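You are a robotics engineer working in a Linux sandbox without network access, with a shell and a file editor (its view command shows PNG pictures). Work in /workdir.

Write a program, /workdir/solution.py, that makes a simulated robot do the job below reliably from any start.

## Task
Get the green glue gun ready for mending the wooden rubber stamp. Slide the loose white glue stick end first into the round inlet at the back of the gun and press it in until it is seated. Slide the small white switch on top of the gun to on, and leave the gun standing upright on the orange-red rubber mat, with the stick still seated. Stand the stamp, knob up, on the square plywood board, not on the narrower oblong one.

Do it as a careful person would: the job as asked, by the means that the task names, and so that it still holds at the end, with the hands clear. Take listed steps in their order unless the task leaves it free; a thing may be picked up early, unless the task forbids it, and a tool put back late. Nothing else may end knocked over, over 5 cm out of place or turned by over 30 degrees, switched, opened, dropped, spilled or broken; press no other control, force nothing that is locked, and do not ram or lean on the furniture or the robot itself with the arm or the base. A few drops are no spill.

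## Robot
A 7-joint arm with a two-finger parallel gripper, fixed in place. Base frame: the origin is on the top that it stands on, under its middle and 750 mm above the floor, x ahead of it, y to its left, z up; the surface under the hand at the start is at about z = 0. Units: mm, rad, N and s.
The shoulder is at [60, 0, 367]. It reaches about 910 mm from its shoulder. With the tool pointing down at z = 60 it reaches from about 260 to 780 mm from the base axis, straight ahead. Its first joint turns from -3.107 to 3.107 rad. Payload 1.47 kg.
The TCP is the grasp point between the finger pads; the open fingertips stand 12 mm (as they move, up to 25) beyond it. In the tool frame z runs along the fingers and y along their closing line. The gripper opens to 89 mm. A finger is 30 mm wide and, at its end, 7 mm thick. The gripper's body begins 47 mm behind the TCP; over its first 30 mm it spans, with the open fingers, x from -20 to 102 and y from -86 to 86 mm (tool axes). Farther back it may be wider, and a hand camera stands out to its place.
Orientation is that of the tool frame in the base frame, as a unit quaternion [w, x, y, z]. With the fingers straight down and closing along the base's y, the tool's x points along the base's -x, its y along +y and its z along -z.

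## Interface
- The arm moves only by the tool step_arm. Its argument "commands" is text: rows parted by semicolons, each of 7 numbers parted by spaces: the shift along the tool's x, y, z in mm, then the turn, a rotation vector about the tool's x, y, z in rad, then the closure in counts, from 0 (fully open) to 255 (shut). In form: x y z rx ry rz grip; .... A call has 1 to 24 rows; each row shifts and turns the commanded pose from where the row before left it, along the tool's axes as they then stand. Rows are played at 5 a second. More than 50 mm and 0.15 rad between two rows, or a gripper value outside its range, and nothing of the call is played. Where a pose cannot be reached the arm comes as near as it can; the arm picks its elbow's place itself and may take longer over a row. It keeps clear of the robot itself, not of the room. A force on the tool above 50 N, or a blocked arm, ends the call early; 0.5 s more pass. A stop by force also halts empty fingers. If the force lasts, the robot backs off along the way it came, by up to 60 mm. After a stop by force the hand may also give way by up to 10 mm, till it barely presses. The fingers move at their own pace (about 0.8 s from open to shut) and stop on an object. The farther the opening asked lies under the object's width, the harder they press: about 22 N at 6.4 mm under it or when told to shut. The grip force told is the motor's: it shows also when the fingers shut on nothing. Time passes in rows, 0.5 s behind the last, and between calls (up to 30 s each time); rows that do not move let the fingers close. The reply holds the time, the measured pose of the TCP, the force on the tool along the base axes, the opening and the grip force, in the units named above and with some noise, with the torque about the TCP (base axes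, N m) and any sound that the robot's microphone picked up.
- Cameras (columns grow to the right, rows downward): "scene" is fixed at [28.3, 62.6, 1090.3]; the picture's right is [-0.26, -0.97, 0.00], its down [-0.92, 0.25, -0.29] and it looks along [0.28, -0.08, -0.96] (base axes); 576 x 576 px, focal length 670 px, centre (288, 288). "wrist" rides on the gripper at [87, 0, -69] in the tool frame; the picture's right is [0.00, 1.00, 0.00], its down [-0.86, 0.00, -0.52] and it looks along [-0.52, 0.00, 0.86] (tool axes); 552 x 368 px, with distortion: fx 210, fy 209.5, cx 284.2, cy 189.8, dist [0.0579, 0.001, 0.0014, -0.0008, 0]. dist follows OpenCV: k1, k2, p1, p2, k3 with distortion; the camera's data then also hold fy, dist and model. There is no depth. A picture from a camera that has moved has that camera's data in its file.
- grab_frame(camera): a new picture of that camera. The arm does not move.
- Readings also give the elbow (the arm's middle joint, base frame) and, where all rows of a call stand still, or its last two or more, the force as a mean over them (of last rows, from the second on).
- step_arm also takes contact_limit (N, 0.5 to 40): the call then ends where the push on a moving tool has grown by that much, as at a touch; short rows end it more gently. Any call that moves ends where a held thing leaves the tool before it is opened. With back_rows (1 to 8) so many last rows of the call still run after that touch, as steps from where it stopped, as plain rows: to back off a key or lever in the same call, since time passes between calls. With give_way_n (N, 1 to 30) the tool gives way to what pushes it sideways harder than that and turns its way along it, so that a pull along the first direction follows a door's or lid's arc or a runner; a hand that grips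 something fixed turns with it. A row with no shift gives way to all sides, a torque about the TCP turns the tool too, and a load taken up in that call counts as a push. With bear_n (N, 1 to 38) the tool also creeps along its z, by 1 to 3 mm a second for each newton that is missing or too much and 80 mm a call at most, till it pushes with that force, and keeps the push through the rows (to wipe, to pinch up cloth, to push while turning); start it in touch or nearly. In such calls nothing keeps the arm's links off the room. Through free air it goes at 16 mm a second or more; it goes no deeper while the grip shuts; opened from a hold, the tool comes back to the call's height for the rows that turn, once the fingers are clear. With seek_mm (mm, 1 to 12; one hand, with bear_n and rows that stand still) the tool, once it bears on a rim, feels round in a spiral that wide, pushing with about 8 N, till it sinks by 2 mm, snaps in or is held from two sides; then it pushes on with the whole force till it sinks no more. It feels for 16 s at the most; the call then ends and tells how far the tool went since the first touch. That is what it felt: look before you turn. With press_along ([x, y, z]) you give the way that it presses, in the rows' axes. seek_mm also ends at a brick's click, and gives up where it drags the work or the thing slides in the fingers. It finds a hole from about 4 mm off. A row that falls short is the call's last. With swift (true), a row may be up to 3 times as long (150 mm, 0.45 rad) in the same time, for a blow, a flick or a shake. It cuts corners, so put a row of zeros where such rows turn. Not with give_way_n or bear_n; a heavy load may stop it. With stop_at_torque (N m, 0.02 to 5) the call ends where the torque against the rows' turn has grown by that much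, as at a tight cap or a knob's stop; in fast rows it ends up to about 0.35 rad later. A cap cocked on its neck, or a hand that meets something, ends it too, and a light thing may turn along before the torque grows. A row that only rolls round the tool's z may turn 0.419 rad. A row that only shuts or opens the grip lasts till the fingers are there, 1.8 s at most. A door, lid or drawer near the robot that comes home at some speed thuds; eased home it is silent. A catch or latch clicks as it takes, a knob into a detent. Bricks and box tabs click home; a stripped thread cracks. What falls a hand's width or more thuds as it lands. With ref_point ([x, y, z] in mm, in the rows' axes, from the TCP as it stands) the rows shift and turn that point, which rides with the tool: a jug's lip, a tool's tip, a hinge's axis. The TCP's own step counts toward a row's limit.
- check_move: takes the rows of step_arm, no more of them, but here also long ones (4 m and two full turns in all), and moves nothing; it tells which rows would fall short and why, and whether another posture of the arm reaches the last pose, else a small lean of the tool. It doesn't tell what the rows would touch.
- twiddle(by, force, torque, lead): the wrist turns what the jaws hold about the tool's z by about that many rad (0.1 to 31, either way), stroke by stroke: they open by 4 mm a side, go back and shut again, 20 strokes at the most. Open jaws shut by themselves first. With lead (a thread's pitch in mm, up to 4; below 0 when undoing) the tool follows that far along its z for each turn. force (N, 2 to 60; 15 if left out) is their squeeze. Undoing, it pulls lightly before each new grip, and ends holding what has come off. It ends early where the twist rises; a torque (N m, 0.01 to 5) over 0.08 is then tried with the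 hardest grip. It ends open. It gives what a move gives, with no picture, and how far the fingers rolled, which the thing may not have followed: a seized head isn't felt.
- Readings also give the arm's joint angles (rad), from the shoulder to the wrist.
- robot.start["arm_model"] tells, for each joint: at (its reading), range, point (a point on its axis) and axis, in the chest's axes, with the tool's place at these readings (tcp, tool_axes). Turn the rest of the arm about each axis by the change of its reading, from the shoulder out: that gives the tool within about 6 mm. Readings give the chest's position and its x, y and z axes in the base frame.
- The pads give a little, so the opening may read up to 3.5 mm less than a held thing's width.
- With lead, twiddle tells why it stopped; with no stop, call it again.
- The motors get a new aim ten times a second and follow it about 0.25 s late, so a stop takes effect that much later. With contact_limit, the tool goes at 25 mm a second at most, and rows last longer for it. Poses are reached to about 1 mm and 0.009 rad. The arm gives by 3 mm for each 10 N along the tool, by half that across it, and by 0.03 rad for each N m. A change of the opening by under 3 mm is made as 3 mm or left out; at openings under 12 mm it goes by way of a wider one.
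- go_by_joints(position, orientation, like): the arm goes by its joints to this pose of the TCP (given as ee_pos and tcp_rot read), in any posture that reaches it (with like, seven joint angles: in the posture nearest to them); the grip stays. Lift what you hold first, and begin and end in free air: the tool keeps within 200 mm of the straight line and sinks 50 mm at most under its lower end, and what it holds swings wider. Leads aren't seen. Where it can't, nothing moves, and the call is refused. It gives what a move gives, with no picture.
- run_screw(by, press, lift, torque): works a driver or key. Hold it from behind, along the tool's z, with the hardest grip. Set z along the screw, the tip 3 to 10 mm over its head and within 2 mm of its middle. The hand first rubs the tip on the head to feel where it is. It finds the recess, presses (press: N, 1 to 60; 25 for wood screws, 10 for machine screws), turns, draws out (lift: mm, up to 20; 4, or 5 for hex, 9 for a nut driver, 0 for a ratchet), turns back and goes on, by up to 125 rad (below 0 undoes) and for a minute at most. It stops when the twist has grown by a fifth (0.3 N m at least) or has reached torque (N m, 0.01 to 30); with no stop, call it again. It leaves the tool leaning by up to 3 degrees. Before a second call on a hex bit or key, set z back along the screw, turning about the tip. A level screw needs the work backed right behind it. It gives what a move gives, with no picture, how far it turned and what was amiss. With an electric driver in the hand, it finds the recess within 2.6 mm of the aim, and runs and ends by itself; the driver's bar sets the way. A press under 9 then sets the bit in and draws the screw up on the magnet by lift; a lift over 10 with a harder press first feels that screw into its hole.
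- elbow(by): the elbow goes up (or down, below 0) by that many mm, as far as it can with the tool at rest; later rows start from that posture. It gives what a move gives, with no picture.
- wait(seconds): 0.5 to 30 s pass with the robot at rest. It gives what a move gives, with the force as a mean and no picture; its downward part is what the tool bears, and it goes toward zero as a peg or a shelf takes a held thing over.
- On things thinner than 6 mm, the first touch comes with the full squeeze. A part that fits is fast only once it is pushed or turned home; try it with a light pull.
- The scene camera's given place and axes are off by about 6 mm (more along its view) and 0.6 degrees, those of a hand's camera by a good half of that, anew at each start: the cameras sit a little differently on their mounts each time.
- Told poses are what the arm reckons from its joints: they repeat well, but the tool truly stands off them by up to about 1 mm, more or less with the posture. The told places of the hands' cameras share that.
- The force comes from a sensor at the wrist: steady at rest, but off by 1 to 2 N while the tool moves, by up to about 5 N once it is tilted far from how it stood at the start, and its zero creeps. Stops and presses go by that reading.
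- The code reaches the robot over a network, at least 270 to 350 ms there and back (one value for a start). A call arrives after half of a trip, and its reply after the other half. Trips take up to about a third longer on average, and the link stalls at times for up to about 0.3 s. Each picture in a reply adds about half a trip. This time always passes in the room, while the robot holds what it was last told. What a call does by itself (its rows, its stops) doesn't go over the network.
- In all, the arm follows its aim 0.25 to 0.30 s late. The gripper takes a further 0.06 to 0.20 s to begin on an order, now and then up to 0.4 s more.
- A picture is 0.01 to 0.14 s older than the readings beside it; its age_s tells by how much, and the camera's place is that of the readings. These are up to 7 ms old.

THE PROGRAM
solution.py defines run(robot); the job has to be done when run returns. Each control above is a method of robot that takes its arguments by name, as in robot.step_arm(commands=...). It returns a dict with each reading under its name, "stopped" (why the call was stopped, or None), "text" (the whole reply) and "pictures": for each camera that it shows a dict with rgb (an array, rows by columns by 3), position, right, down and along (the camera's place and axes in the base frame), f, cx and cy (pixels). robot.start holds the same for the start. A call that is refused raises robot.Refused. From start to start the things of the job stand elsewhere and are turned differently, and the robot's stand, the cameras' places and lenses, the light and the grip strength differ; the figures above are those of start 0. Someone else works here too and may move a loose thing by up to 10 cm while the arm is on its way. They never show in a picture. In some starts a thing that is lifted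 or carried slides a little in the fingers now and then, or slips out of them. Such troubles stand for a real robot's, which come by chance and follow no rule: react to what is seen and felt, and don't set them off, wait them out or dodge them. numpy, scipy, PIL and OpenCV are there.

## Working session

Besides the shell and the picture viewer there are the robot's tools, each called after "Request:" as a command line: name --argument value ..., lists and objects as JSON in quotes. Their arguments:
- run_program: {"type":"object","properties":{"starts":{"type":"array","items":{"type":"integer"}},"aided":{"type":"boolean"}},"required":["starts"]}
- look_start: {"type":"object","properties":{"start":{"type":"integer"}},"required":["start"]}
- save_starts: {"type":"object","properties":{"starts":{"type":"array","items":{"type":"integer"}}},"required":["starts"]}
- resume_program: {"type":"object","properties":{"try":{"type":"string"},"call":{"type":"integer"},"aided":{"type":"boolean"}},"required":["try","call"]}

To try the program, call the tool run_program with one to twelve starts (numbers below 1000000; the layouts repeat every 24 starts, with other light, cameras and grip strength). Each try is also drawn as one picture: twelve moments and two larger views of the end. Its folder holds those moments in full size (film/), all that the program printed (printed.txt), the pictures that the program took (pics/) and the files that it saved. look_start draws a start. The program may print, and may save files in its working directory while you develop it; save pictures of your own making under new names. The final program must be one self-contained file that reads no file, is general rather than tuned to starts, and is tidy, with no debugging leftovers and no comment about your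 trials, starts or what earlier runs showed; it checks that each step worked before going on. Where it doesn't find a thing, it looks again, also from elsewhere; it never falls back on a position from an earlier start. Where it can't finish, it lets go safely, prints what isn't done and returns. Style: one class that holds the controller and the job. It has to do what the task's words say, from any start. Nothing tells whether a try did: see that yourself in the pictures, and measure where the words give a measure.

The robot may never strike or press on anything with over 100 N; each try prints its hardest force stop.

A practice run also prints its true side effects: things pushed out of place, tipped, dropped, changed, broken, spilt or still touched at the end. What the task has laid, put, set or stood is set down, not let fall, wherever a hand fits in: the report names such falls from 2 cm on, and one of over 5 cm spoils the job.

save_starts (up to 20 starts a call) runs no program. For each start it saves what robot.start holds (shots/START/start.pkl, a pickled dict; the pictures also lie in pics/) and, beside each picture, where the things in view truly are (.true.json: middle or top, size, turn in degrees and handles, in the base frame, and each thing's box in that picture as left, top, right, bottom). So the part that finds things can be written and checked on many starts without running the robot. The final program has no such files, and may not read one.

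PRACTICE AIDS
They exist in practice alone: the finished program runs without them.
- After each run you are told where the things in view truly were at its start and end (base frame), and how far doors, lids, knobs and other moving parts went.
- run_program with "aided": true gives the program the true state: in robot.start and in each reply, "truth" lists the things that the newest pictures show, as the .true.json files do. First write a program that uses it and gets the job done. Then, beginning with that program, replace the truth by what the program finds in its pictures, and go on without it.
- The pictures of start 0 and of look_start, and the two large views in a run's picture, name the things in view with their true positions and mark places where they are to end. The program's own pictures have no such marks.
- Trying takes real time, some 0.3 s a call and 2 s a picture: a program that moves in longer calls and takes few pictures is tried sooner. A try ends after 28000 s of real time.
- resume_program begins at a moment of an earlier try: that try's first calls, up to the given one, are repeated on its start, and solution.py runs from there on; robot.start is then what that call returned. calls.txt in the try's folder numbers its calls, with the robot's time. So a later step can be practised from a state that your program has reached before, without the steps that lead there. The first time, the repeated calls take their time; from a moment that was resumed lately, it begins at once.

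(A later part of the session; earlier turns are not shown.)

```bash
cd /workdir && ls && wc -l src/*.py && cat src/d_job.py
```

```text
__pycache__
pics
runs
shots
solution.py
src
start0
tmp
tools
   76 src/a_geometry.py
  280 src/b_vision.py
  147 src/c_plan.py
  112 src/collect.py
  551 src/d_job.py
   83 src/z_dev.py
 1249 total


CRUISE = 230.          # height of the TCP at which the empty hand clears everything on the table
FINGERTIP = 25.        # how far the nearly shut fingers reach beyond the TCP
FINGER_EDGE = 15.      # half a finger's width
STICK_TIP = 65.        # how far the held stick reaches out from the TCP, towards the camera
KNOB_Z = 62.           # where the stamp's knob is widest
SEATED = STICK_LENGTH - BORE_DEPTH
LEAST_QUALITY = {'gun': .3, 'mat': .3, 'board': .55, 'stick': .5, 'stamp': .55}
SYMMETRY = {'gun': 2 * np.pi, 'mat': np.pi, 'board': np.pi / 2, 'stick': np.pi, 'stamp': np.pi}
LIFTS = {'gun': (13, 40, 90), 'stamp': (19, 42, 90, 135)}
STEPS = ('seat the glue stick', 'switch the gun on', 'stand the gun on the mat', 'stand the stamp on the board')


class GlueGunJob:
    """Drives the arm and does the job. A step that goes wrong raises RuntimeError and is tried afresh."""

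    def __init__(self, robot):
        self.robot = robot
        self.note(robot.start)
        self.aim = self.pose                  # the pose last commanded, from which rows count
        self.grip = 0
        self.offset = np.zeros(3)             # the hand camera's shift on its mount
        self.tones = {'wrist': [], 'scene': []}
        self.places = {}                      # where each thing was last seen
        self.decoys = []                      # look-alikes, as (name, place)
        self.clutter = np.zeros(CELLS, np.float32)
        self.held = None                      # the thing in the hand, with what was read at the grasp
        self.pressed = False                  # whether the stick has been pushed home
        self.switch_tries = 0
        self.done = dict.fromkeys(STEPS, False)

    # Moving

    def note(self, reply):
        w, x, y, z = reply['tcp_rot']
        self.pose = np.array(reply['ee_pos'], float), Rotation.from_quat([x, y, z, w]).as_matrix()
        self.reply = reply
        return reply

    def rows(self, path, step, angle):
        """Rows that lead through a list of poses, each with the pose at which it ends."""
        rows, (point, axes) = [], self.aim
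        for goal, goal_axes in path:
            rotation = turn_between(axes, goal_axes)
            count = int(max(1, np.ceil(np.linalg.norm(goal - point) / step), np.ceil(np.linalg.norm(rotation) / angle)))
            shift = (goal - point) / count
            for _ in range(count):
                text = ' '.join(f'{value:.4f}' for value in [*axes.T @ shift, *rotation / count])
                point, axes = point + shift, axes @ turn(rotation / count)
                rows.append((f'{text} {self.grip}', (point, axes)))
        return rows

    def reachable(self, path):
        rows = self.rows(path[::-(len(path) // 16 + 1)][::-1], 1000, 3.)
        return not self.robot.check_move(commands='; '.join(text for text, _ in rows)).get('would fall short')

    def follow(self, path, step=45., angle=.14, touch=None):
        """Move through a list of poses. With touch (N), stop at a contact and tell whether there was one."""
        rows = self.rows(path, step, angle)
        options = {'contact_limit': touch} if touch else {}
        for first in range(0, len(rows), 24):
            texts, poses = zip(*rows[first:first + 24])
            self.note(self.robot.step_arm(commands='; '.join(texts), **options))
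            point, axes = poses[-1]
            rotation = turn_between(axes, self.pose[1])
            if self.reply['stopped'] or np.linalg.norm(self.pose[0] - point) > 5 or np.linalg.norm(rotation) > .05:
                self.aim = self.pose
                self.check_hold()
                if touch and self.reply['stopped']:
                    return True
                raise RuntimeError(f"the arm stopped short: {self.reply['stopped'] or 'out of reach'}")
            self.check_hold()
            if self.held:
                self.held.trail += poses
        self.aim = (point + self.pose[0]) / 2, axes @ turn(rotation / 2)
        return False

    def shift(self, vector, **options):
        return self.follow([(self.aim[0] + vector, self.aim[1])], **options)

    def settle(self, goal, tolerance=.4):
        """Work off what is left between the measured pose and a goal close by."""
        for _ in range(4):
            error, rotation = goal[0] - self.pose[0], turn_between(self.pose[1], goal[1])
            if np.linalg.norm(error) < tolerance and np.linalg.norm(rotation) < tolerance / 70:
                break
            self.follow([(self.aim[0] + error, self.aim[1] @ turn(rotation))] * 2, step=15)

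    def open_to(self, opening):
        self.grip = int(np.clip(255 * (1 - opening / 88.8), 0, 255))
        self.follow([self.aim])

    def way_to(self, goal, cruise=CRUISE):
        """Poses that lead up, round the robot and down to the goal, without winding up the wrist."""
        start, end = to_polar(self.aim, -self.reply['joint angles'][6]), to_polar(goal)
        if abs(end[3] - start[3]) > 5 and abs(end[3]) > 2.9:
            end = to_polar(goal, start[3])
        corners = [start, start.copy(), end.copy(), end]
        for corner in corners[1:3]:
            corner[2] = max(corner[2], cruise)
        path = []
        for first, second in zip(corners, corners[1:]):
            change = second - first
            count = np.ceil(max(np.hypot(change[0] * max(first[1], second[1]), np.hypot(*change[1:3])) / 44,
                                (abs(change[0] + change[3]) + np.hypot(*change[4:])) / .135, abs(change[3]) / .2))
            path += [from_polar(first + change * share) for share in np.linspace(0, 1, int(count) + 1)[1:]]
        return path or [goal]

    def travel(self, goal, cruise=CRUISE):
        if not self.reachable(self.way_to(goal, cruise)):
            azimuth, radius, _, roll = to_polar(goal)[:4]
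            self.unwind(from_polar([azimuth, np.clip(radius, 320, 480), 330, np.clip(roll, -2.7, 2.7), 0, 0]))
        self.follow(self.way_to(goal, cruise))

    def unwind(self, goal):
        """Rise, and go to a high pose by the joints, into a posture with the elbow up and room to move."""
        self.shift(max(0, 290 - self.pose[0][2]) * UP, step=30)
        x, y, z, w = Rotation.from_matrix(goal[1]).as_quat()
        azimuth, _, _, roll = to_polar(goal)[:4]
        try:
            self.note(self.robot.go_by_joints(position=goal[0].tolist(), orientation=[w, x, y, z],
                                              like=[float(azimuth), -.2, 0, 2.3, 0, 1.1, float(-roll)]))
            self.aim = self.pose
        except self.robot.Refused:
            self.follow(self.way_to(goal, 330))

    # Looking

    def look(self, camera='wrist'):
        picture = self.robot.grab_frame(camera=camera)['pictures'][camera]
        return develop(picture, self.pose[1] @ self.offset if camera == 'wrist' else 0, self.tones[camera])

    def overlook(self, azimuth, radius=350):
        return from_polar([azimuth, radius, 340, 0, 0, -.3])

    def survey(self):
        """Look over the table with both cameras, find all the things and map the clutter."""
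        self.open_to(88.8)
        side = 1 if self.pose[0][1] > 0 else -1
        stations = [(1.25, 320), (.7, 400), (.3, 290), (-.1, 430), (-.55, 300), (-1.1, 370)]
        near, poses, far = [], [], []
        for index, (azimuth, radius) in enumerate(stations[::side]):
            (self.travel if index else self.unwind)(self.overlook(azimuth, radius))
            near.append(self.look())
            poses.append(self.pose)
            if index in (0, len(stations) - 1):
                far.append(self.look('scene'))
        change = np.median([camera_offset(view, pose)[1] for view, pose in zip(near, poses)], axis=0)
        self.offset = self.offset + change
        for view, pose in zip(near, poses):
            view.eye += pose[1] @ change
        for name, least in LEAST_QUALITY.items():
            seen = [(quality * weight, place) for views, weight in ((near, 1), (far, .6)) for view in views
                    for quality, place in self.candidates(view, name) if quality > least - .15]
            self.places.pop(name, None)
            if seen:
                self.places[name] = max(seen, key=lambda one: one[0] + sum(
                    quality ** 2 for quality, place in seen if apart(place, one[1]) < 35))[1]
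        self.clutter = clutter_heights(near, self.places)
        return True

    def candidates(self, view, name):
        found = find(view, name)
        if name == 'stamp' and 'board' in self.places:
            found.append(stamp_on_board(view, self.places['board']))
        return [(quality, place) for quality, place in found
                if not any(name == kind and apart(place, decoy) < 25 for kind, decoy in self.decoys)]

    def lies_on(self, support, points, margin):
        return support in self.places and margin_on(support, within(self.places[support], points)) > margin

    def on_its_support(self, view, name, quality, place):
        """Fit a thing again where it turns out to stand higher or lower than was assumed."""
        foot = at(place, [[-30 * (name == 'gun'), 0, 0]])
        height = max([top_of(flat) for flat in ('mat', 'board') if name in BODIES and self.lies_on(flat, foot, 0)] + [0])
        return (quality, place) if place[3] == height else refine(view, name, [*place[:3], height])

    def see(self, name, view, slack=0.):
        """Bring a thing's place up to date from a view; tells whether the view shows it."""
        known = self.places[name]
        fits = [self.on_its_support(view, name, *refine(view, name, known))]
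        if fits[0][0] < LEAST_QUALITY[name] + .25 or apart(fits[0][1], known) > 10:
            fits += [self.on_its_support(view, name, quality, place) for quality, place in self.candidates(view, name)
                     if apart(place, known) < 220]
        quality, place = max(fits, key=lambda entry: entry[0])
        if quality < LEAST_QUALITY[name] - slack:
            return False
        place[2] = known[2] + wrap(place[2] - known[2], SYMMETRY[name])
        self.places[name] = place
        return True

    def has_moved(self, name, before, shift):
        return apart(self.places[name], before) > shift or abs(self.places[name][2] - before[2]) > .2

    def locate(self, name):
        """Look at a thing from close by. Where it is not seen, look from other sides, then all over again."""
        for _ in range(2):
            for roll, height in ((0, CRUISE), (.9, 290), (-.9, 290)) if name in self.places else ():
                place = self.places[name]
                azimuth = bearing(place[:2] - ARM_AXIS[:2])
                point = at(place, [0, 0, 0]) + 45 * heading(azimuth + roll)
                self.travel(from_polar([bearing(point - ARM_AXIS), np.clip(apart(point, ARM_AXIS), 250, 680), height, roll, 0, 0]))
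                if self.see(name, self.look()):
                    return self.places[name]
            if name in self.places:
                self.decoys.append((name, self.places[name]))
            self.survey()
            self.decoys = [entry for entry in self.decoys if name in self.places or entry[0] != name]
        raise RuntimeError(f'the {name} is not to be found')

    def close_in(self, name, grasp, opening, stand_off):
        """Hover over a grasp till a picture shows the thing where the hand expects it."""
        self.open_to(opening)
        self.travel(self.above(name, grasp, stand_off))
        before = self.places[name]
        if not self.see(name, self.look(), slack=.25) or self.has_moved(name, before, 12):
            raise RuntimeError(f'the {name} is no longer where it was')

    def above(self, name, grasp, height):
        point, axes = tool_at(self.places[name], grasp)
        return point - height * axes[:, 2], axes

    # Gripping and carrying

    def crowding(self, heights, pose, opening):
        return intrusion(heights, pose[0] + hand_points(opening) @ pose[1].T) + cramp(pose)

    def first_in_reach(self, options, what):
        """The cheapest of some (cost, path, choice) whose path the arm can follow."""
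        for _, path, choice in sorted(options, key=lambda option: option[0])[:14]:
            if self.reachable(path()):
                return choice
        raise RuntimeError(f'{what} is out of reach')

    def pick(self, name, grasp, widths):
        """Come down on a thing and shut the fingers; they have to end within the given widths."""
        self.follow([self.above(name, grasp, 45)])
        self.settle(self.above(name, grasp, 45), 1.)
        goal = self.above(name, grasp, 0)
        if self.follow([(goal[0] + self.aim[0] - self.pose[0], goal[1])], step=5, touch=6):
            self.shift(-40 * goal[1][:, 2])
            raise RuntimeError(f'the fingers met something on their way down to the {name}')
        self.settle(goal, .7)
        opening = self.reply['opening']
        self.open_to(0)
        width = self.reply['opening']
        if not widths[0] < width < widths[1]:
            self.open_to(opening)
            raise RuntimeError(f'the fingers have missed the {name}')
        self.held = SimpleNamespace(name=name, width=width, standing=self.pose[0][2] - self.places[name][3],
                                    origin=self.places[name], trail=[])

    def check_hold(self):
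        if self.held and self.reply['opening'] < self.held.width / 2:
            name, self.held = self.held.name, None
            self.places[name] = np.array([*self.pose[0][:2], self.places[name][2], 0])
            raise RuntimeError(f'the {name} has slipped out of the fingers')

    def plan_routes(self, name, grasp, support, spots):
        """Ways to carry a thing to one of some (cost, place in the support's frame), cheapest first."""
        heights = height_map(self.clutter, self.places, name)
        load = np.vstack([UNDERSIDES[name], grasp[0] + hand_points(30) @ grasp[1].T])
        routes = []
        for (cost, spot), lift, bulge in product(spots, LIFTS[name], range(-150, 151, 30)):
            start, goal = self.places[name], compose(self.places[support], spot)
            way = route(start, goal, lift, bulge)
            wrists = np.array([at(place, grasp[0] - 220 * grasp[1][:, 2]) for place in way[::2]])
            tight = np.clip(225 - apart(wrists.T, ARM_AXIS), 0, None).mean()
            depths = intrusion(heights, np.array([at(place, load) for place in [start, *way, goal]]))
            cost += depths[-1] + depths.mean() + depths.max() / 2 + tight + abs(bulge) / 15 + lift / 2
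            routes.append((cost, way))
        return sorted(routes, key=lambda option: option[0])

    def has_slid(self, silhouette):
        """Whether the held thing has moved in the fingers; the gun shows it by leaving its outline in the picture."""
        if abs(self.reply['opening'] - self.held.width) > 1.5:
            return True
        return silhouette is not None and self.look().colour['green'][silhouette].mean() < .86

    def carry(self, name, grasp, support, spots):
        """Carry the held thing low over the table in short, checked steps and set it down on its support."""
        silhouette = self.look().colour['green'] > .9 if name == 'gun' else None
        for _ in range(3):
            routes = self.plan_routes(name, grasp, support, spots)
            way = self.first_in_reach([(cost, lambda way=way: [tool_at(place, grasp) for place in way], way)
                                       for cost, way in routes[:4] + routes[4:120:8]], f'the way to the {support}')
            for place in in_steps(way):
                self.follow([tool_at(place, grasp)], step=10, angle=.09)
                self.places[name] = np.array([*place[:3], 0])
                if self.has_slid(silhouette):
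                    self.set_down(0)
                    raise RuntimeError(f'the {name} has slid in the fingers')
            before = self.places[support]
            if not (self.see(support, self.look()) and self.has_moved(support, before, 10)):
                break
        self.places[name][3] = top_of(support)
        self.set_down(top_of(support))

    def set_down(self, height):
        """Lower the held thing till it stands on a support of this height, let go and draw back."""
        rest = height + self.held.standing
        if not self.shift((rest + 6 - self.pose[0][2]) * UP, step=4, touch=4):
            self.shift((rest - 1.5 - self.pose[0][2]) * UP, step=1.5, touch=4)
        self.let_go(26)
        self.shift(-70 * self.aim[1][:, 2], step=20)

    def let_go(self, room):
        width, self.held = self.held.width, None
        self.open_to(width + 8)
        self.open_to(width + room)

    # The glue stick

    def over_gun(self, x, z):
        return tool_at(self.places['gun'], (np.array([x, 0., z]), downward(0)))

    def fetch_stick(self):
        place, gun = self.locate('stick'), self.places['gun']
        heights = height_map(self.clutter, self.places, 'stick')
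        options = []
        for flip in (0, np.pi):
            for tip in (STICK_TIP, STICK_TIP - 8, STICK_TIP + 7):
                grasp = (STICK_LENGTH / 2 - tip) * heading(flip) + (FINGERTIP + 1.5) * UP, downward(flip)
                pose = tool_at(place, grasp)
                swing = abs(to_polar(pose)[3] - to_polar(self.over_gun(-100, 0))[3])
                cost = self.crowding(heights, pose, 28) + 2 * swing + abs(tip - STICK_TIP)
                options.append((cost, lambda pose=pose: self.way_to(pose), (grasp, tip)))
        grasp, tip = self.first_in_reach(options, 'the stick')
        self.close_in('stick', grasp, 28, 85)
        self.pick('stick', grasp, (7, 13))
        return np.array([tip, 0, self.held.standing - STICK_RADIUS, 0])

    def insert_stick(self):
        hold = self.fetch_stick()
        self.shift(25 * UP, step=8)
        view = self.look()
        fits = [stick_in_hand(view, self.pose, hold + [shift, 0, 0, 0], (3, 1, 0, 0)) for shift in (0, -12, 12)]
        hold = max(fits, key=lambda entry: entry[0])[1]
        if not 50 < hold[0] < 82:
            raise RuntimeError('the stick is not held where it should be')
        for _ in range(3):
            before = self.places['gun']
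            self.travel(self.over_gun(-60, 180), 180)
            if not self.see('gun', self.look()):
                raise RuntimeError('the gun is no longer where it was')
            if not self.has_moved('gun', before, 12):
                break
        rise = next((rise for rise in (0, 1.5, -1.5, 3, -3) if self.enter(hold, rise)), None)
        if rise is None:
            raise RuntimeError('the stick does not enter the inlet')
        self.follow([self.at_inlet(hold, FINGER_EDGE + 6 - hold[0], rise)], step=4, touch=6)
        self.let_go(14)
        del self.places['stick']
        self.shift(40 * UP, step=15)

    def at_inlet(self, hold, gap, rise):
        """The pose at which the held stick's tip is this far before the inlet."""
        axes = downward(0) @ turn([0, -hold[3], 0])
        return tool_at(self.places['gun'], (np.array([INLET_X - gap, 0, BORE_Z + .2 + rise]) - axes @ hold[:3], axes))

    def line_up(self, hold, steps):
        """Measure the gun's back and the stick's tip in one picture; gives how far the gun has shifted."""
        view, before = self.look(), self.places['gun']
        hold[:] = stick_in_hand(view, self.pose, hold, steps)[1]
        self.places['gun'] = refine(view, 'gun', before, (2, 2, 0, 0))[1]
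        return within(before, at(self.places['gun'], [0, 0, 0]))

    def enter(self, hold, rise):
        """Bring the stick's tip a little way into the inlet; a tip that misses pushes the gun along."""
        point, axes = self.at_inlet(hold, 12, rise)
        if self.pose[0][2] > point[2] + 20:
            self.follow([(np.array([*point[:2], self.aim[0][2]]), axes), (point + 35 * UP, axes)], step=25)
        if self.follow([(point, axes)], step=5, touch=5):
            raise RuntimeError('the stick met something behind the gun')
        self.line_up(hold, (2, 1, 0, 0))
        self.settle(self.at_inlet(hold, 4, rise))
        self.line_up(hold, (0, 1, 0, 0))
        self.settle(self.at_inlet(hold, 3, rise))
        self.shift(10 * heading(self.places['gun'][2]), step=2)
        view = self.look()
        before = self.places['gun']
        self.places['gun'] = refine(view, 'gun', before, (2, 2, 0, 0))[1]
        return within(before, at(self.places['gun'], [0, 0, 0]))[0] < 3.5

    def press_stick(self, length):
        """Push the stick's end with the shut fingers till the gun itself gives."""
        behind = INLET_X - FINGER_EDGE
        height = BORE_Z - droop(length) - 9 + FINGERTIP
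        self.open_to(0)
        start = behind - length - droop(length) - 7
        self.travel(self.over_gun(start, height + 35), 170)
        if self.follow([self.over_gun(start, height)], step=5, touch=5):
            raise RuntimeError('the fingers met something behind the stick')
        self.settle(self.over_gun(start + 4, height), .8)
        height += droop(length) - droop(SEATED)
        self.follow([self.over_gun(behind - SEATED - 2, height)], step=3)
        self.follow([self.over_gun(behind - SEATED + 3, height)], step=1)
        self.follow([self.over_gun(behind - SEATED - 6, height)], step=3)
        self.pressed = True

    # The switch

    def slide_switch(self, travel, bear_down):
        """Push the switch from behind, or, where that has not done, drag it under a light pressure."""
        self.open_to(0)
        if bear_down:
            start, height, stroke = SWITCH_X + travel, 121 + FINGERTIP, SWITCH_STROKE - travel + 2
            self.travel(self.over_gun(start, height + 8), 170)
            self.follow([self.over_gun(start, height - 4)], step=1, touch=4)
        else:
            start, height, stroke = SWITCH_X + travel - 6.5 - FINGER_EDGE - 5, 114 + FINGERTIP, SWITCH_STROKE - travel + 7.5
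            self.travel(self.over_gun(start, height + 15), 170)
            if self.follow([self.over_gun(start, height)], step=3, touch=4):
                raise RuntimeError('the fingers met something behind the switch')
            self.settle(self.over_gun(start, height), .6)
        ahead = heading(self.places['gun'][2])
        self.shift(stroke * ahead, step=1.5)
        self.shift(4 * UP - (0 if bear_down else 4) * ahead, step=3)

    # The gun

    def inspect_gun(self):
        """Look at the gun from above; gives how far the stick stands out and how far the switch is slid."""
        for _ in range(3):
            if 'gun' not in self.places:
                self.locate('gun')
            self.travel(self.over_gun(-30, CRUISE))
            self.open_to(88.8)
            before, view = self.places['gun'], self.look()
            if not self.see('gun', view):
                self.locate('gun')
            elif not self.has_moved('gun', before, 15):
                travel = switch_travel(view, self.places['gun'])
                if travel is not None:
                    return stick_in_gun(view, self.places['gun']), travel
        raise RuntimeError('the gun cannot be made out')

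    def move_gun(self):
        gun = self.places['gun']
        azimuth = bearing(gun[:2] - ARM_AXIS[:2])
        views = []
        for side in (.25, -.35):
            self.travel(self.overlook(azimuth + side, np.clip(apart(gun, ARM_AXIS), 320, 480)))
            views.append(self.look())
        anchor, winding = trace_cord(views, gun)
        mat = self.locate('mat')
        spots = spots_on_mat(gun, mat, anchor, winding, height_map(self.clutter, self.places, 'gun'))
        options = []
        for flip in (0, np.pi):
            grasp = np.array([-43., 0, 87]), downward(flip)
            roll = to_polar(tool_at(gun, grasp))[3]
            for cost, way in self.plan_routes('gun', grasp, 'mat', spots)[:40:4]:
                end = roll + way[-1][2] - gun[2] - bearing(way[-1][:2] - ARM_AXIS[:2]) + azimuth
                cost += 100 * max(0, abs(end) - 2.8, abs(roll) - 2.8)
                options.append((cost, lambda grasp=grasp, way=way: self.way_to(tool_at(gun, grasp)) + [
                    tool_at(place, grasp) for place in way], grasp))
        grasp = self.first_in_reach(options, 'the way to the mat')
        self.close_in('gun', grasp, 62, 125)
        self.pick('gun', grasp, (26.5, 32.5))
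        self.carry('gun', grasp, 'mat', spots)

    def prepare_gun(self):
        """Do whichever of the gun's steps is next; tells whether all of them hold."""
        length, travel = self.inspect_gun()
        seated = length is not None and length < SEATED + 2.5 and self.pressed
        on = travel > SWITCH_STROKE - 2
        placed = self.lies_on('mat', at(self.places['gun'], FEET['gun']), 3)
        self.done.update(zip(STEPS, (seated, on, placed)))
        if length is None:
            self.pressed = False
            self.insert_stick()
        elif not seated:
            self.press_stick(length)
        elif not on:
            self.switch_tries += 1
            self.slide_switch(travel, self.switch_tries % 2 == 0)
        elif not placed:
            self.move_gun()
        return seated and on and placed

    # The stamp

    def stand_stamp(self):
        """Carry the stamp to the board unless it stands there; tells whether it does."""
        board = self.locate('board')
        stamp = self.locate('stamp')
        self.done[STEPS[3]] = self.lies_on('board', at(stamp, FEET['stamp']), 1)
        if self.done[STEPS[3]]:
            return True
        heights = height_map(self.clutter, self.places, 'stamp')
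        azimuth = bearing(stamp[:2] - ARM_AXIS[:2])
        swing = bearing(board[:2] - ARM_AXIS[:2]) - azimuth
        spots = [(3 * abs(extra), (0, 0, stamp[2] + swing + extra - board[2], top_of('board')))
                 for extra in (0, .7, -.7, 1.4, -1.4)]
        options = []
        for roll in (0, .6, -.6, 1.2, -1.2, 1.8, -1.8, 2.4, -2.4):
            for lean in (0, .2, .4, .55):
                axes = turn((azimuth - stamp[2]) * UP) @ downward(roll, (0, lean, 0))
                grasp = KNOB_Z * UP - (FINGERTIP - 8) * axes[:, 2], axes
                first = tool_at(stamp, grasp)
                ends = [(cost, tool_at(compose(board, spot), grasp)) for cost, spot in spots]
                cost, last = min(((cost + self.crowding(heights, pose, 52), pose) for cost, pose in ends),
                                 key=lambda end: end[0])
                cost += self.crowding(heights, first, 52) + 3 * abs(roll) + 20 * lean
                options.append((cost, lambda first=first, last=last: self.way_to(first) + [last], grasp))
        grasp = self.first_in_reach(options, 'the stamp')
        self.close_in('stamp', grasp, 54, 85)
        self.pick('stamp', grasp, (21, 31))
        self.carry('stamp', grasp, 'board', spots)
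        return False

    # The whole job

    def recover(self):
        """Take whatever is in the hand back the way it came, set it down, and lift the hand clear."""
        if self.held:
            way_back = [pose for pose in self.held.trail[::-1] if pose[0][2] > self.held.standing + 12]
            self.places[self.held.name] = self.held.origin
            with suppress(RuntimeError, self.robot.Refused):
                self.follow([self.aim] + way_back, step=25)
        if self.held:
            with suppress(RuntimeError, self.robot.Refused):
                self.set_down(self.held.origin[3])
        with suppress(RuntimeError, self.robot.Refused):
            self.unwind(self.overlook(to_polar(self.pose)[0]))

    def attempt(self, step, tries):
        """Repeat a step till it tells that all is well."""
        for _ in range(tries):
            try:
                if step():
                    return True
            except (RuntimeError, self.robot.Refused) as trouble:
                print(f'Setback: {trouble}.')
                self.recover()
        return False

    def run(self):
        self.attempt(self.survey, 3)
        gun_ready = self.attempt(self.prepare_gun, 20)
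        self.attempt(self.stand_stamp, 10)
        if gun_ready:
            self.attempt(self.prepare_gun, 5)
        self.recover()
        undone = [step for step in STEPS if not self.done[step]]
        print(f"Not done: {', '.join(undone)}." if undone else 'The job is done.')


def run(robot):
    GlueGunJob(robot).run()
```

```bash
cd /workdir && cat src/a_geometry.py src/c_plan.py src/z_dev.py tools/build.sh
```

```text
"""Load and switch on a glue gun, stand it on its mat, and stand a stamp on the square board.

Lengths are in mm and angles in rad. A thing's place is (x, y, heading, height of its support);
a pose of the tool is a pair (point, axes) in the base frame.
"""
from contextlib import suppress
from itertools import product
from types import SimpleNamespace

import cv2
import numpy as np
from scipy.optimize import minimize
from scipy.spatial.transform import Rotation

UP = np.array([0., 0., 1.])
ARM_AXIS = np.array([60., 0., 0.])


def wrap(angle, period=2 * np.pi):
    return (angle + period / 2) % period - period / 2


def heading(angle):
    return np.array([np.cos(angle), np.sin(angle), 0.])


def bearing(vector):
    return np.arctan2(vector[1], vector[0])


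def turn(vector):
    return Rotation.from_rotvec(vector).as_matrix()


def turn_between(first, second):
    return Rotation.from_matrix(first.T @ second).as_rotvec()


def downward(angle, lean=(0, 0, 0)):
    """Axes of a tool that points down, with its camera towards this heading."""
    return turn(lean) @ turn(angle * UP) @ np.diag([1., -1., -1.])


def at(place, points):
    """Points given in a thing's own frame, in the base frame."""
    cos, sin = np.cos(place[2]), np.sin(place[2])
    return np.asarray(points, float) @ [[cos, sin, 0], [-sin, cos, 0], [0, 0, 1]] + [place[0], place[1], place[3]]


def within(place, points):
    """Points given in the base frame, in a thing's own frame."""
    return (points - at(place, [0, 0, 0])) @ turn(place[2] * UP)


def compose(place, local):
    """A place given in a thing's own frame, in the base frame."""
    return np.array([*at(place, [*local[:2], 0])[:2], place[2] + local[2], place[3] + local[3]])


def apart(first, second):
    return np.hypot(first[0] - second[0], first[1] - second[1])


def box(xs, ys, zs):
    return np.array([[x, y, z] for x in xs for y in ys for z in zs], float)


def lathe(profile, upright=False, height=0.):
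    """Points of a turned part from (position along its axis, radius) pairs."""
    angles = np.linspace(0, 2 * np.pi, 24, endpoint=False)
    points = np.array([[s, r * np.cos(a), r * np.sin(a)] for s, r in profile for a in angles])
    return (points[:, ::-1] if upright else points) + height * UP


def slab(outline, half_width):
    return np.array([[x, y, z] for x, z in outline for y in (-half_width, half_width)], float)


# What takes up room: the robot's own stand and column, and the things as bodies.
STAND = [box((-138, 138), (-132, 215), (0, 102)), lathe([(0, 70), (450, 70)], upright=True) + ARM_AXIS]
BODIES = {
    'stick': SHAPES['stick'],
    'gun': [box((-80, 62), (-18, 18), (0, 121)), box((62, 89), (-7, 7), (0, 103)), box((30, 42), (-33, 33), (0, 50))],
    'stamp': [box((-32, 32), (-15, 15), (0, 20)), lathe([(0, 14), (76, 14)], upright=True)],
}
FEET = {
    'gun': np.vstack([box((-88, -60, -30), (-22, 0, 22), [0]), box([40], (-33, 33), [0])]),
    'stamp': box((-32, -11, 11, 32), (-15, 15), [0]),
}
UNDERSIDES = {
    'gun': np.vstack([FEET['gun'], box((-10, 10), [0], [30]), box((25, 45, 62), (-15, 15), [78]),
                      box((75, 89, -100, -120), [0], [88])]),
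    'stamp': FEET['stamp'],
}
CELL, CORNER, CELLS = 6., np.array([-330., -720.]), (190, 240)


def hand_points(opening):
    """The lowest points of the hand, in the tool's frame."""
    half = opening / 2
    return np.vstack([box((-15, 15), (-half - 8, half + 8), [25]), box((-15, 15), (-half - 22, half + 22), [-12]),
                      box((-18, 18), (-half - 41, half + 41), [-30]), box((-35, 0, 35), (-45, 0, 45), [-55]),
                      box((60, 82, 104), (-22, 0, 22), [-48]), lathe([(-130, 62)], upright=True)[::3]])


def outline(view, parts, grow):
    mask = np.zeros(view.inside.shape, np.uint8)
    for part in parts:
        cv2.fillConvexPoly(mask, cv2.convexHull(np.int32(np.clip(project(view, part), -1e4, 1e4))), 1)
    return cv2.dilate(mask, np.ones((2 * grow + 1,) * 2)) > 0


def clutter_heights(views, places):
    """Heights of whatever else stands on the table: the room that no view shows to be empty."""
    levels = np.arange(18, 200, 20.)
    xs, ys = (CORNER[axis] + CELL * np.arange(CELLS[axis]) for axis in (0, 1))
    cells = np.stack(np.meshgrid(xs, ys, levels, indexing='ij'), axis=-1)
    empty, hits = np.zeros(cells.shape[:3], bool), np.zeros(cells.shape[:3], int)
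    for view in views:
        flat, tall = ([part for name in names if name in places for part in model_of(name)(places[name])]
                      for names in (('mat', 'board', 'stick'), ('gun', 'stamp')))
        solid = np.max([view.colour[name] for name in ('pale', 'bright', 'green', 'red')], axis=0) > .6
        solid &= ~outline(view, flat, 3)
        busy = cv2.dilate(np.uint8(solid | (view.colour['dark'] > .4)), np.ones((5, 5)))
        solid = cv2.dilate(np.uint8(solid & (view.colour['dark'] < .4) & ~outline(view, tall + STAND, 10)), np.ones((3, 3)))
        state = sample(view, busy + solid, cells)
        empty |= state == 0
        hits += state == 2
    heights, footing = np.zeros(CELLS, np.float32), np.ones(CELLS, np.uint8)
    for index, level in enumerate(levels):
        layer = (hits[..., index] >= 2) & ~empty[..., index] & (footing > 0)
        heights[layer] = level + 10
        footing = cv2.dilate(np.uint8(layer), np.ones((5, 5)))
    return heights


def footprint(part):
    mask = np.zeros(CELLS, np.uint8)
    corners = np.int32(np.rint((part[:, :2] - CORNER) / CELL))
    return cv2.fillConvexPoly(mask, cv2.convexHull(corners[:, ::-1].copy()), 1) > 0


def height_map(clutter, places, without):
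    """The heights to keep clear of, as they are and with growing margins round them."""
    heights = clutter.copy()
    for name in {'mat', 'board'} & set(places):
        heights[footprint(at(places[name], 1.2 * SHAPES[name][0]))] = 0
    bodies = [at(places[name], part) for name in set(BODIES) & set(places) - {without} for part in BODIES[name]]
    for part in bodies + STAND:
        heights = np.maximum(heights, footprint(part) * np.float32(part[:, 2].max()))
    return [cv2.dilate(heights, cv2.getStructuringElement(cv2.MORPH_ELLIPSE, (size, size))) for size in (1, 3, 5, 9)]


def intrusion(heights, points):
    """A measure of how deep in and how near to obstacles a set of points comes, for each set."""
    index = tuple(np.moveaxis(np.clip(np.rint((points[..., :2] - CORNER) / CELL).astype(int), 0, np.subtract(CELLS, 1)), -1, 0))
    return sum(weight * np.clip((layer[index] + 6 - points[..., 2]) * (layer[index] > 0), 0, 25).max(axis=-1)
               for layer, weight in zip(heights, (4, 2, 1, .25)))


def cramp(pose):
    """How far the wrist comes into the room round the robot's column, where the arm is short of reach."""
    return max(0, 225 - apart(pose[0] - 220 * pose[1][:, 2], ARM_AXIS))


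def to_polar(pose, roll_near=0.):
    """A pose as azimuth, radius, height, the camera's roll away from outwards, and two angles of lean."""
    point, axes = pose
    azimuth = bearing(point - ARM_AXIS)
    axes = turn(-azimuth * UP) @ axes
    lean = np.cross(-UP, axes[:, 2])
    lean *= np.arccos(np.clip(-axes[2, 2], -1, 1)) / max(np.linalg.norm(lean), 1e-9)
    roll = roll_near + wrap(bearing(turn(-lean) @ axes[:, 0]) - roll_near)
    return np.array([azimuth, apart(point, ARM_AXIS), point[2], roll, *lean[:2]])


def from_polar(values):
    azimuth, radius, height, roll = values[:4]
    return ARM_AXIS + radius * heading(azimuth) + height * UP, turn(azimuth * UP) @ downward(roll, [*values[4:], 0])


def tool_at(place, grasp):
    """The tool's pose for a grasp, which is a pose in the thing's own frame."""
    return at(place, grasp[0]), turn(place[2] * UP) @ grasp[1]


def route(start, goal, lift, bulge):
    """Places along a way round the robot from start to goal, lifted and bowed sideways."""
    share = np.linspace(0, 1, 21)[:, None]
    ends = np.array([[bearing(place[:2] - ARM_AXIS[:2]), apart(place, ARM_AXIS), place[2]] for place in (start, goal)])
    azimuth, radius, angle = (ends[0] + share * (ends[1] - ends[0])).T
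    points = ARM_AXIS[:2] + radius[:, None] * np.column_stack([np.cos(azimuth), np.sin(azimuth)])
    points += bulge * np.sin(np.pi * share) * heading(bearing(goal[:2] - start[:2]) + np.pi / 2)[:2]
    return np.column_stack([points, angle, np.full(len(share), max(start[3], goal[3]) + lift)])


def in_steps(way):
    """Places along a way, from its first to its last, about 26 mm or 0.22 rad apart."""
    covered = np.cumsum([0, *np.linalg.norm(np.diff(way[:, :3], axis=0) / (26, 26, .22), axis=1)])
    marks = np.linspace(0, covered[-1], int(covered[-1]) + 2)
    return np.column_stack([np.interp(marks, covered, column) for column in way.T])


def margin_on(support, points):
    """How far inside the edges of a support some points lie, given in its own frame."""
    return (SHAPES[support][0][:, :2].max(axis=0) - abs(points[:, :2])).min()


def spots_on_mat(gun, mat, anchor, winding, heights):
    """Where the gun may stand on the mat, as (cost, place in the mat's frame), sparing its cord and what is near."""
    away = gun[2] + winding
    away += wrap(bearing(at(mat, [0, 0, 0]) - anchor) - away)
    spots = []
    for turns, skew, along, across in product(range(-2, 3), (0, -.25, .25), range(-20, 51, 10), (0, -16, 16)):
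        angle = gun[2] + wrap(mat[2] - gun[2], np.pi) + turns * np.pi + skew - mat[2]
        spot = np.array([along * np.cos(angle), across, angle, top_of('mat')])
        goal, margin = compose(mat, spot), margin_on('mat', at(spot, FEET['gun']))
        twist = abs(goal[2] - away)
        if margin > 12 and twist < 2.4:
            cord = apart(at(goal, [-90, 0, 0]), anchor) - apart(mat, anchor)
            cost = cord / 6 + 100 * max(0, twist - 1.4) + 3 * abs(goal[2] - gun[2]) - margin + abs(along) / 4 + 60
            spots.append((cost + 2 * intrusion(heights, at(goal, UNDERSIDES['gun'])), spot))
    return sorted(spots, key=lambda entry: entry[0])[:4]


import pickle, time
NAMES={'stick':'hot melt stick','gun':'glue gun','stamp':'rubber stamp','board':'plywood coaster blank','mat':'iron rest'}
class Dev(GlueGunJob):
    def __init__(s, robot):
        s.truth={}; s.log=[]; s.stage='start'; s.lines=[]; s.t0=time.time(); s.checks=0; s.path=[]
        super().__init__(robot)
    def say(s,*a,loud=False):
        line=f"[{s.reply['time']:.0f}] "+' '.join(str(np.round(x,1)) if isinstance(x,(np.ndarray,float)) else str(x) for x in a)
        s.lines.append(line)
        if loud: print(line[:200])
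    def take(s,rep):
        for t in rep.get('truth') or []: s.truth[t['name']]=t
    def note(s,rep):
        s.take(rep); r=super().note(rep); s.path.append((s.stage,rep['time'],s.pose,rep['ft_force'],rep['ft_torque'],rep['opening'],[*rep['joint angles'],*rep['elbow']],getattr(getattr(s,'held',None),'name',None)))
        extra=[l for l in rep['text'].split('\n') if l.split(':')[0] not in ('time','ee_pos','tcp_rot','ft_force','ft_torque','opening','finger_force','joint angles','elbow','chest position','chest axes','mean force','stopped') and not l.startswith(('joints allow','stopped'))]
        if rep['stopped'] or (extra and rep['time']>0): s.say('   reply',s.pose[0],'F',rep['ft_force'],'op',rep['opening'],str(rep['stopped'])[:70],[e[:150] for e in extra])
        return r
    def true(s,n):
        t=s.truth.get(NAMES[n])
        if t is None: return None
        c=t.get('centre',t.get('top')); return np.array([c[0],c[1],np.radians(t['yaw']+(90 if n in('stick','mat') else 0)),0])
    def err(s,n):
        t=s.true(n)
        if t is None or n not in s.places: return ''
        p=s.places[n]; return np.array([*within(t,at(p,[0,0,0]))[:2],np.degrees(wrap(p[2]-t[2],SYMMETRY[n]))])
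    def look(s,camera='wrist'):
        rep=s.robot.grab_frame(camera=camera); s.take(rep); picture=rep['pictures'][camera]
        s.log.append(dict(name=s.stage,cam=camera,pic=picture,pose=s.pose,truth=dict(s.truth),opening=s.reply['opening'],offset=s.offset.copy(),places={k:v.copy() for k,v in s.places.items()},tones=list(s.tones[camera]),held=s.held and s.held.name))
        if s.held and NAMES[s.held.name] in s.truth:
            t=s.truth[NAMES[s.held.name]]; s.say(f'  inhand #{len(s.log)-1}',s.held.name,(np.array(t['centre'])-s.pose[0])@s.pose[1],'tilt',t.get('tilt'),'op',s.reply['opening'])
        return develop(picture, s.pose[1] @ s.offset if camera == 'wrist' else 0, s.tones[camera])
    def see(s,n,view,**k):
        before=s.places[n].copy(); ok=super().see(n,view,**k); q=refine(view,n,s.places[n])[0]
        if n=='stamp' and s.places[n][3]: q=stamp_on_board(view,s.places['board'])[0]
        s.say(f'  see #{len(s.log)-1}',n,ok,f'q={q:.2f}','shift',float(apart(before,s.places[n])),'err',s.err(n),loud=not ok or apart(before,s.places[n])>15); return ok
    def survey(s):
        s.stage='survey'; r=super().survey(); s.say('survey offset',s.offset,*[x for n in LEAST_QUALITY for x in (n,s.err(n) if n in s.places else 'MISSING')]); return r
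    def line_up(s,hold,st):
        d=super().line_up(hold,st); s.say(f'  line_up #{len(s.log)-1}',d,'hold',hold,'err',s.err('gun')); return d
    def enter(s,hold,rise):
        ok=super().enter(hold,rise); s.say('  enter',rise,ok,'F',s.reply['ft_force'],loud=not ok); return ok
    def first_in_reach(s,options,what):
        s.checks=0; c=super().first_in_reach(options,what); s.say('  plan',what,'checks',s.checks,'cost',float(sorted(o[0] for o in options)[s.checks-1]),*(('lift',float(c[0][3]),'turn',float(np.degrees(c[-1][2]-c[0][2])),'from',c[0][:2],'mid',c[10][:2],'to',c[-1][:2]) if isinstance(c,np.ndarray) else ())); return c
    def reachable(s,path):
        s.checks+=1; return super().reachable(path)
    def pick(s,n,g,w):
        super().pick(n,g,w); s.say('  picked',n,s.reply['opening'],s.pose[0],'polar',to_polar(s.pose)[3:],'j',np.array(s.reply['joint angles']))
    def has_slid(s,outline):
        n=len(s.log); r=super().has_slid(outline)
        if len(s.log)>n:
            e=s.log[-1]; s.lines[-1]+=f" F {s.reply['ft_force']} keep {develop(e['pic'],0,list(e['tones'])).colour['green'][outline].mean():.2f}"
        if r: s.say('  slid',s.reply['opening'],s.pose[0])
        return r
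    def inspect_gun(s):
        s.stage='inspect'; length,travel=super().inspect_gun(); T=s.truth; tl=None
        if NAMES['stick'] in T and NAMES['gun'] in T: tl=float(INLET_X+50-within(s.true('gun'),np.array(T[NAMES['stick']]['centre']))[0])
        s.say('state length',length,'true',tl,'switch',travel,'true',T.get('glue gun switch',{}).get('now'),'tilt',T.get(NAMES['gun'],{}).get('tilt')); return length,travel
def _stage(name):
    def f(s,*a,**k):
        s.stage=name; s.say('>',name); return getattr(GlueGunJob,name)(s,*a,**k)
    setattr(Dev,name,f)
for _n in ('insert_stick','press_stick','slide_switch','move_gun','stand_stamp','recover'): _stage(_n)
def _unw(s,g): s.say('  unwind',np.array(s.reply['joint angles'])); GlueGunJob.unwind(s,g)
Dev.unwind=_unw
_trace=trace_cord
def trace_cord(views,gun):
    a,w=_trace(views,gun); JOB.say('  cord anchor',a,'winding',float(np.degrees(w))); return a,w
_sih=stick_in_hand
def stick_in_hand(*a):
    r=_sih(*a); JOB.say(f'    hold q={r[0]:.2f}',r[1]); return r
_print=print
def print(*a):
    _print(*a)
    if not str(a[0]).startswith('['): JOB.lines.append('!!! '+str(a[0]))
def run(robot):
    global JOB
    job=JOB=Dev(robot)
    try: job.run()
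    finally:
        job.say('real',time.time()-job.t0)
        open('dev.txt','w').write('\n'.join(job.lines)+'\n'); pickle.dump(job.log,open('log.pkl','wb')); pickle.dump((job.clutter,job.path),open('clutter.pkl','wb'))
#!/bin/bash
cd /workdir; cat src/a_geometry.py src/b_vision.py src/c_plan.py src/d_job.py > solution.py
[ "$1" = dev ] && cat src/z_dev.py >> solution.py
python -m py_compile solution.py && wc -l solution.py
```

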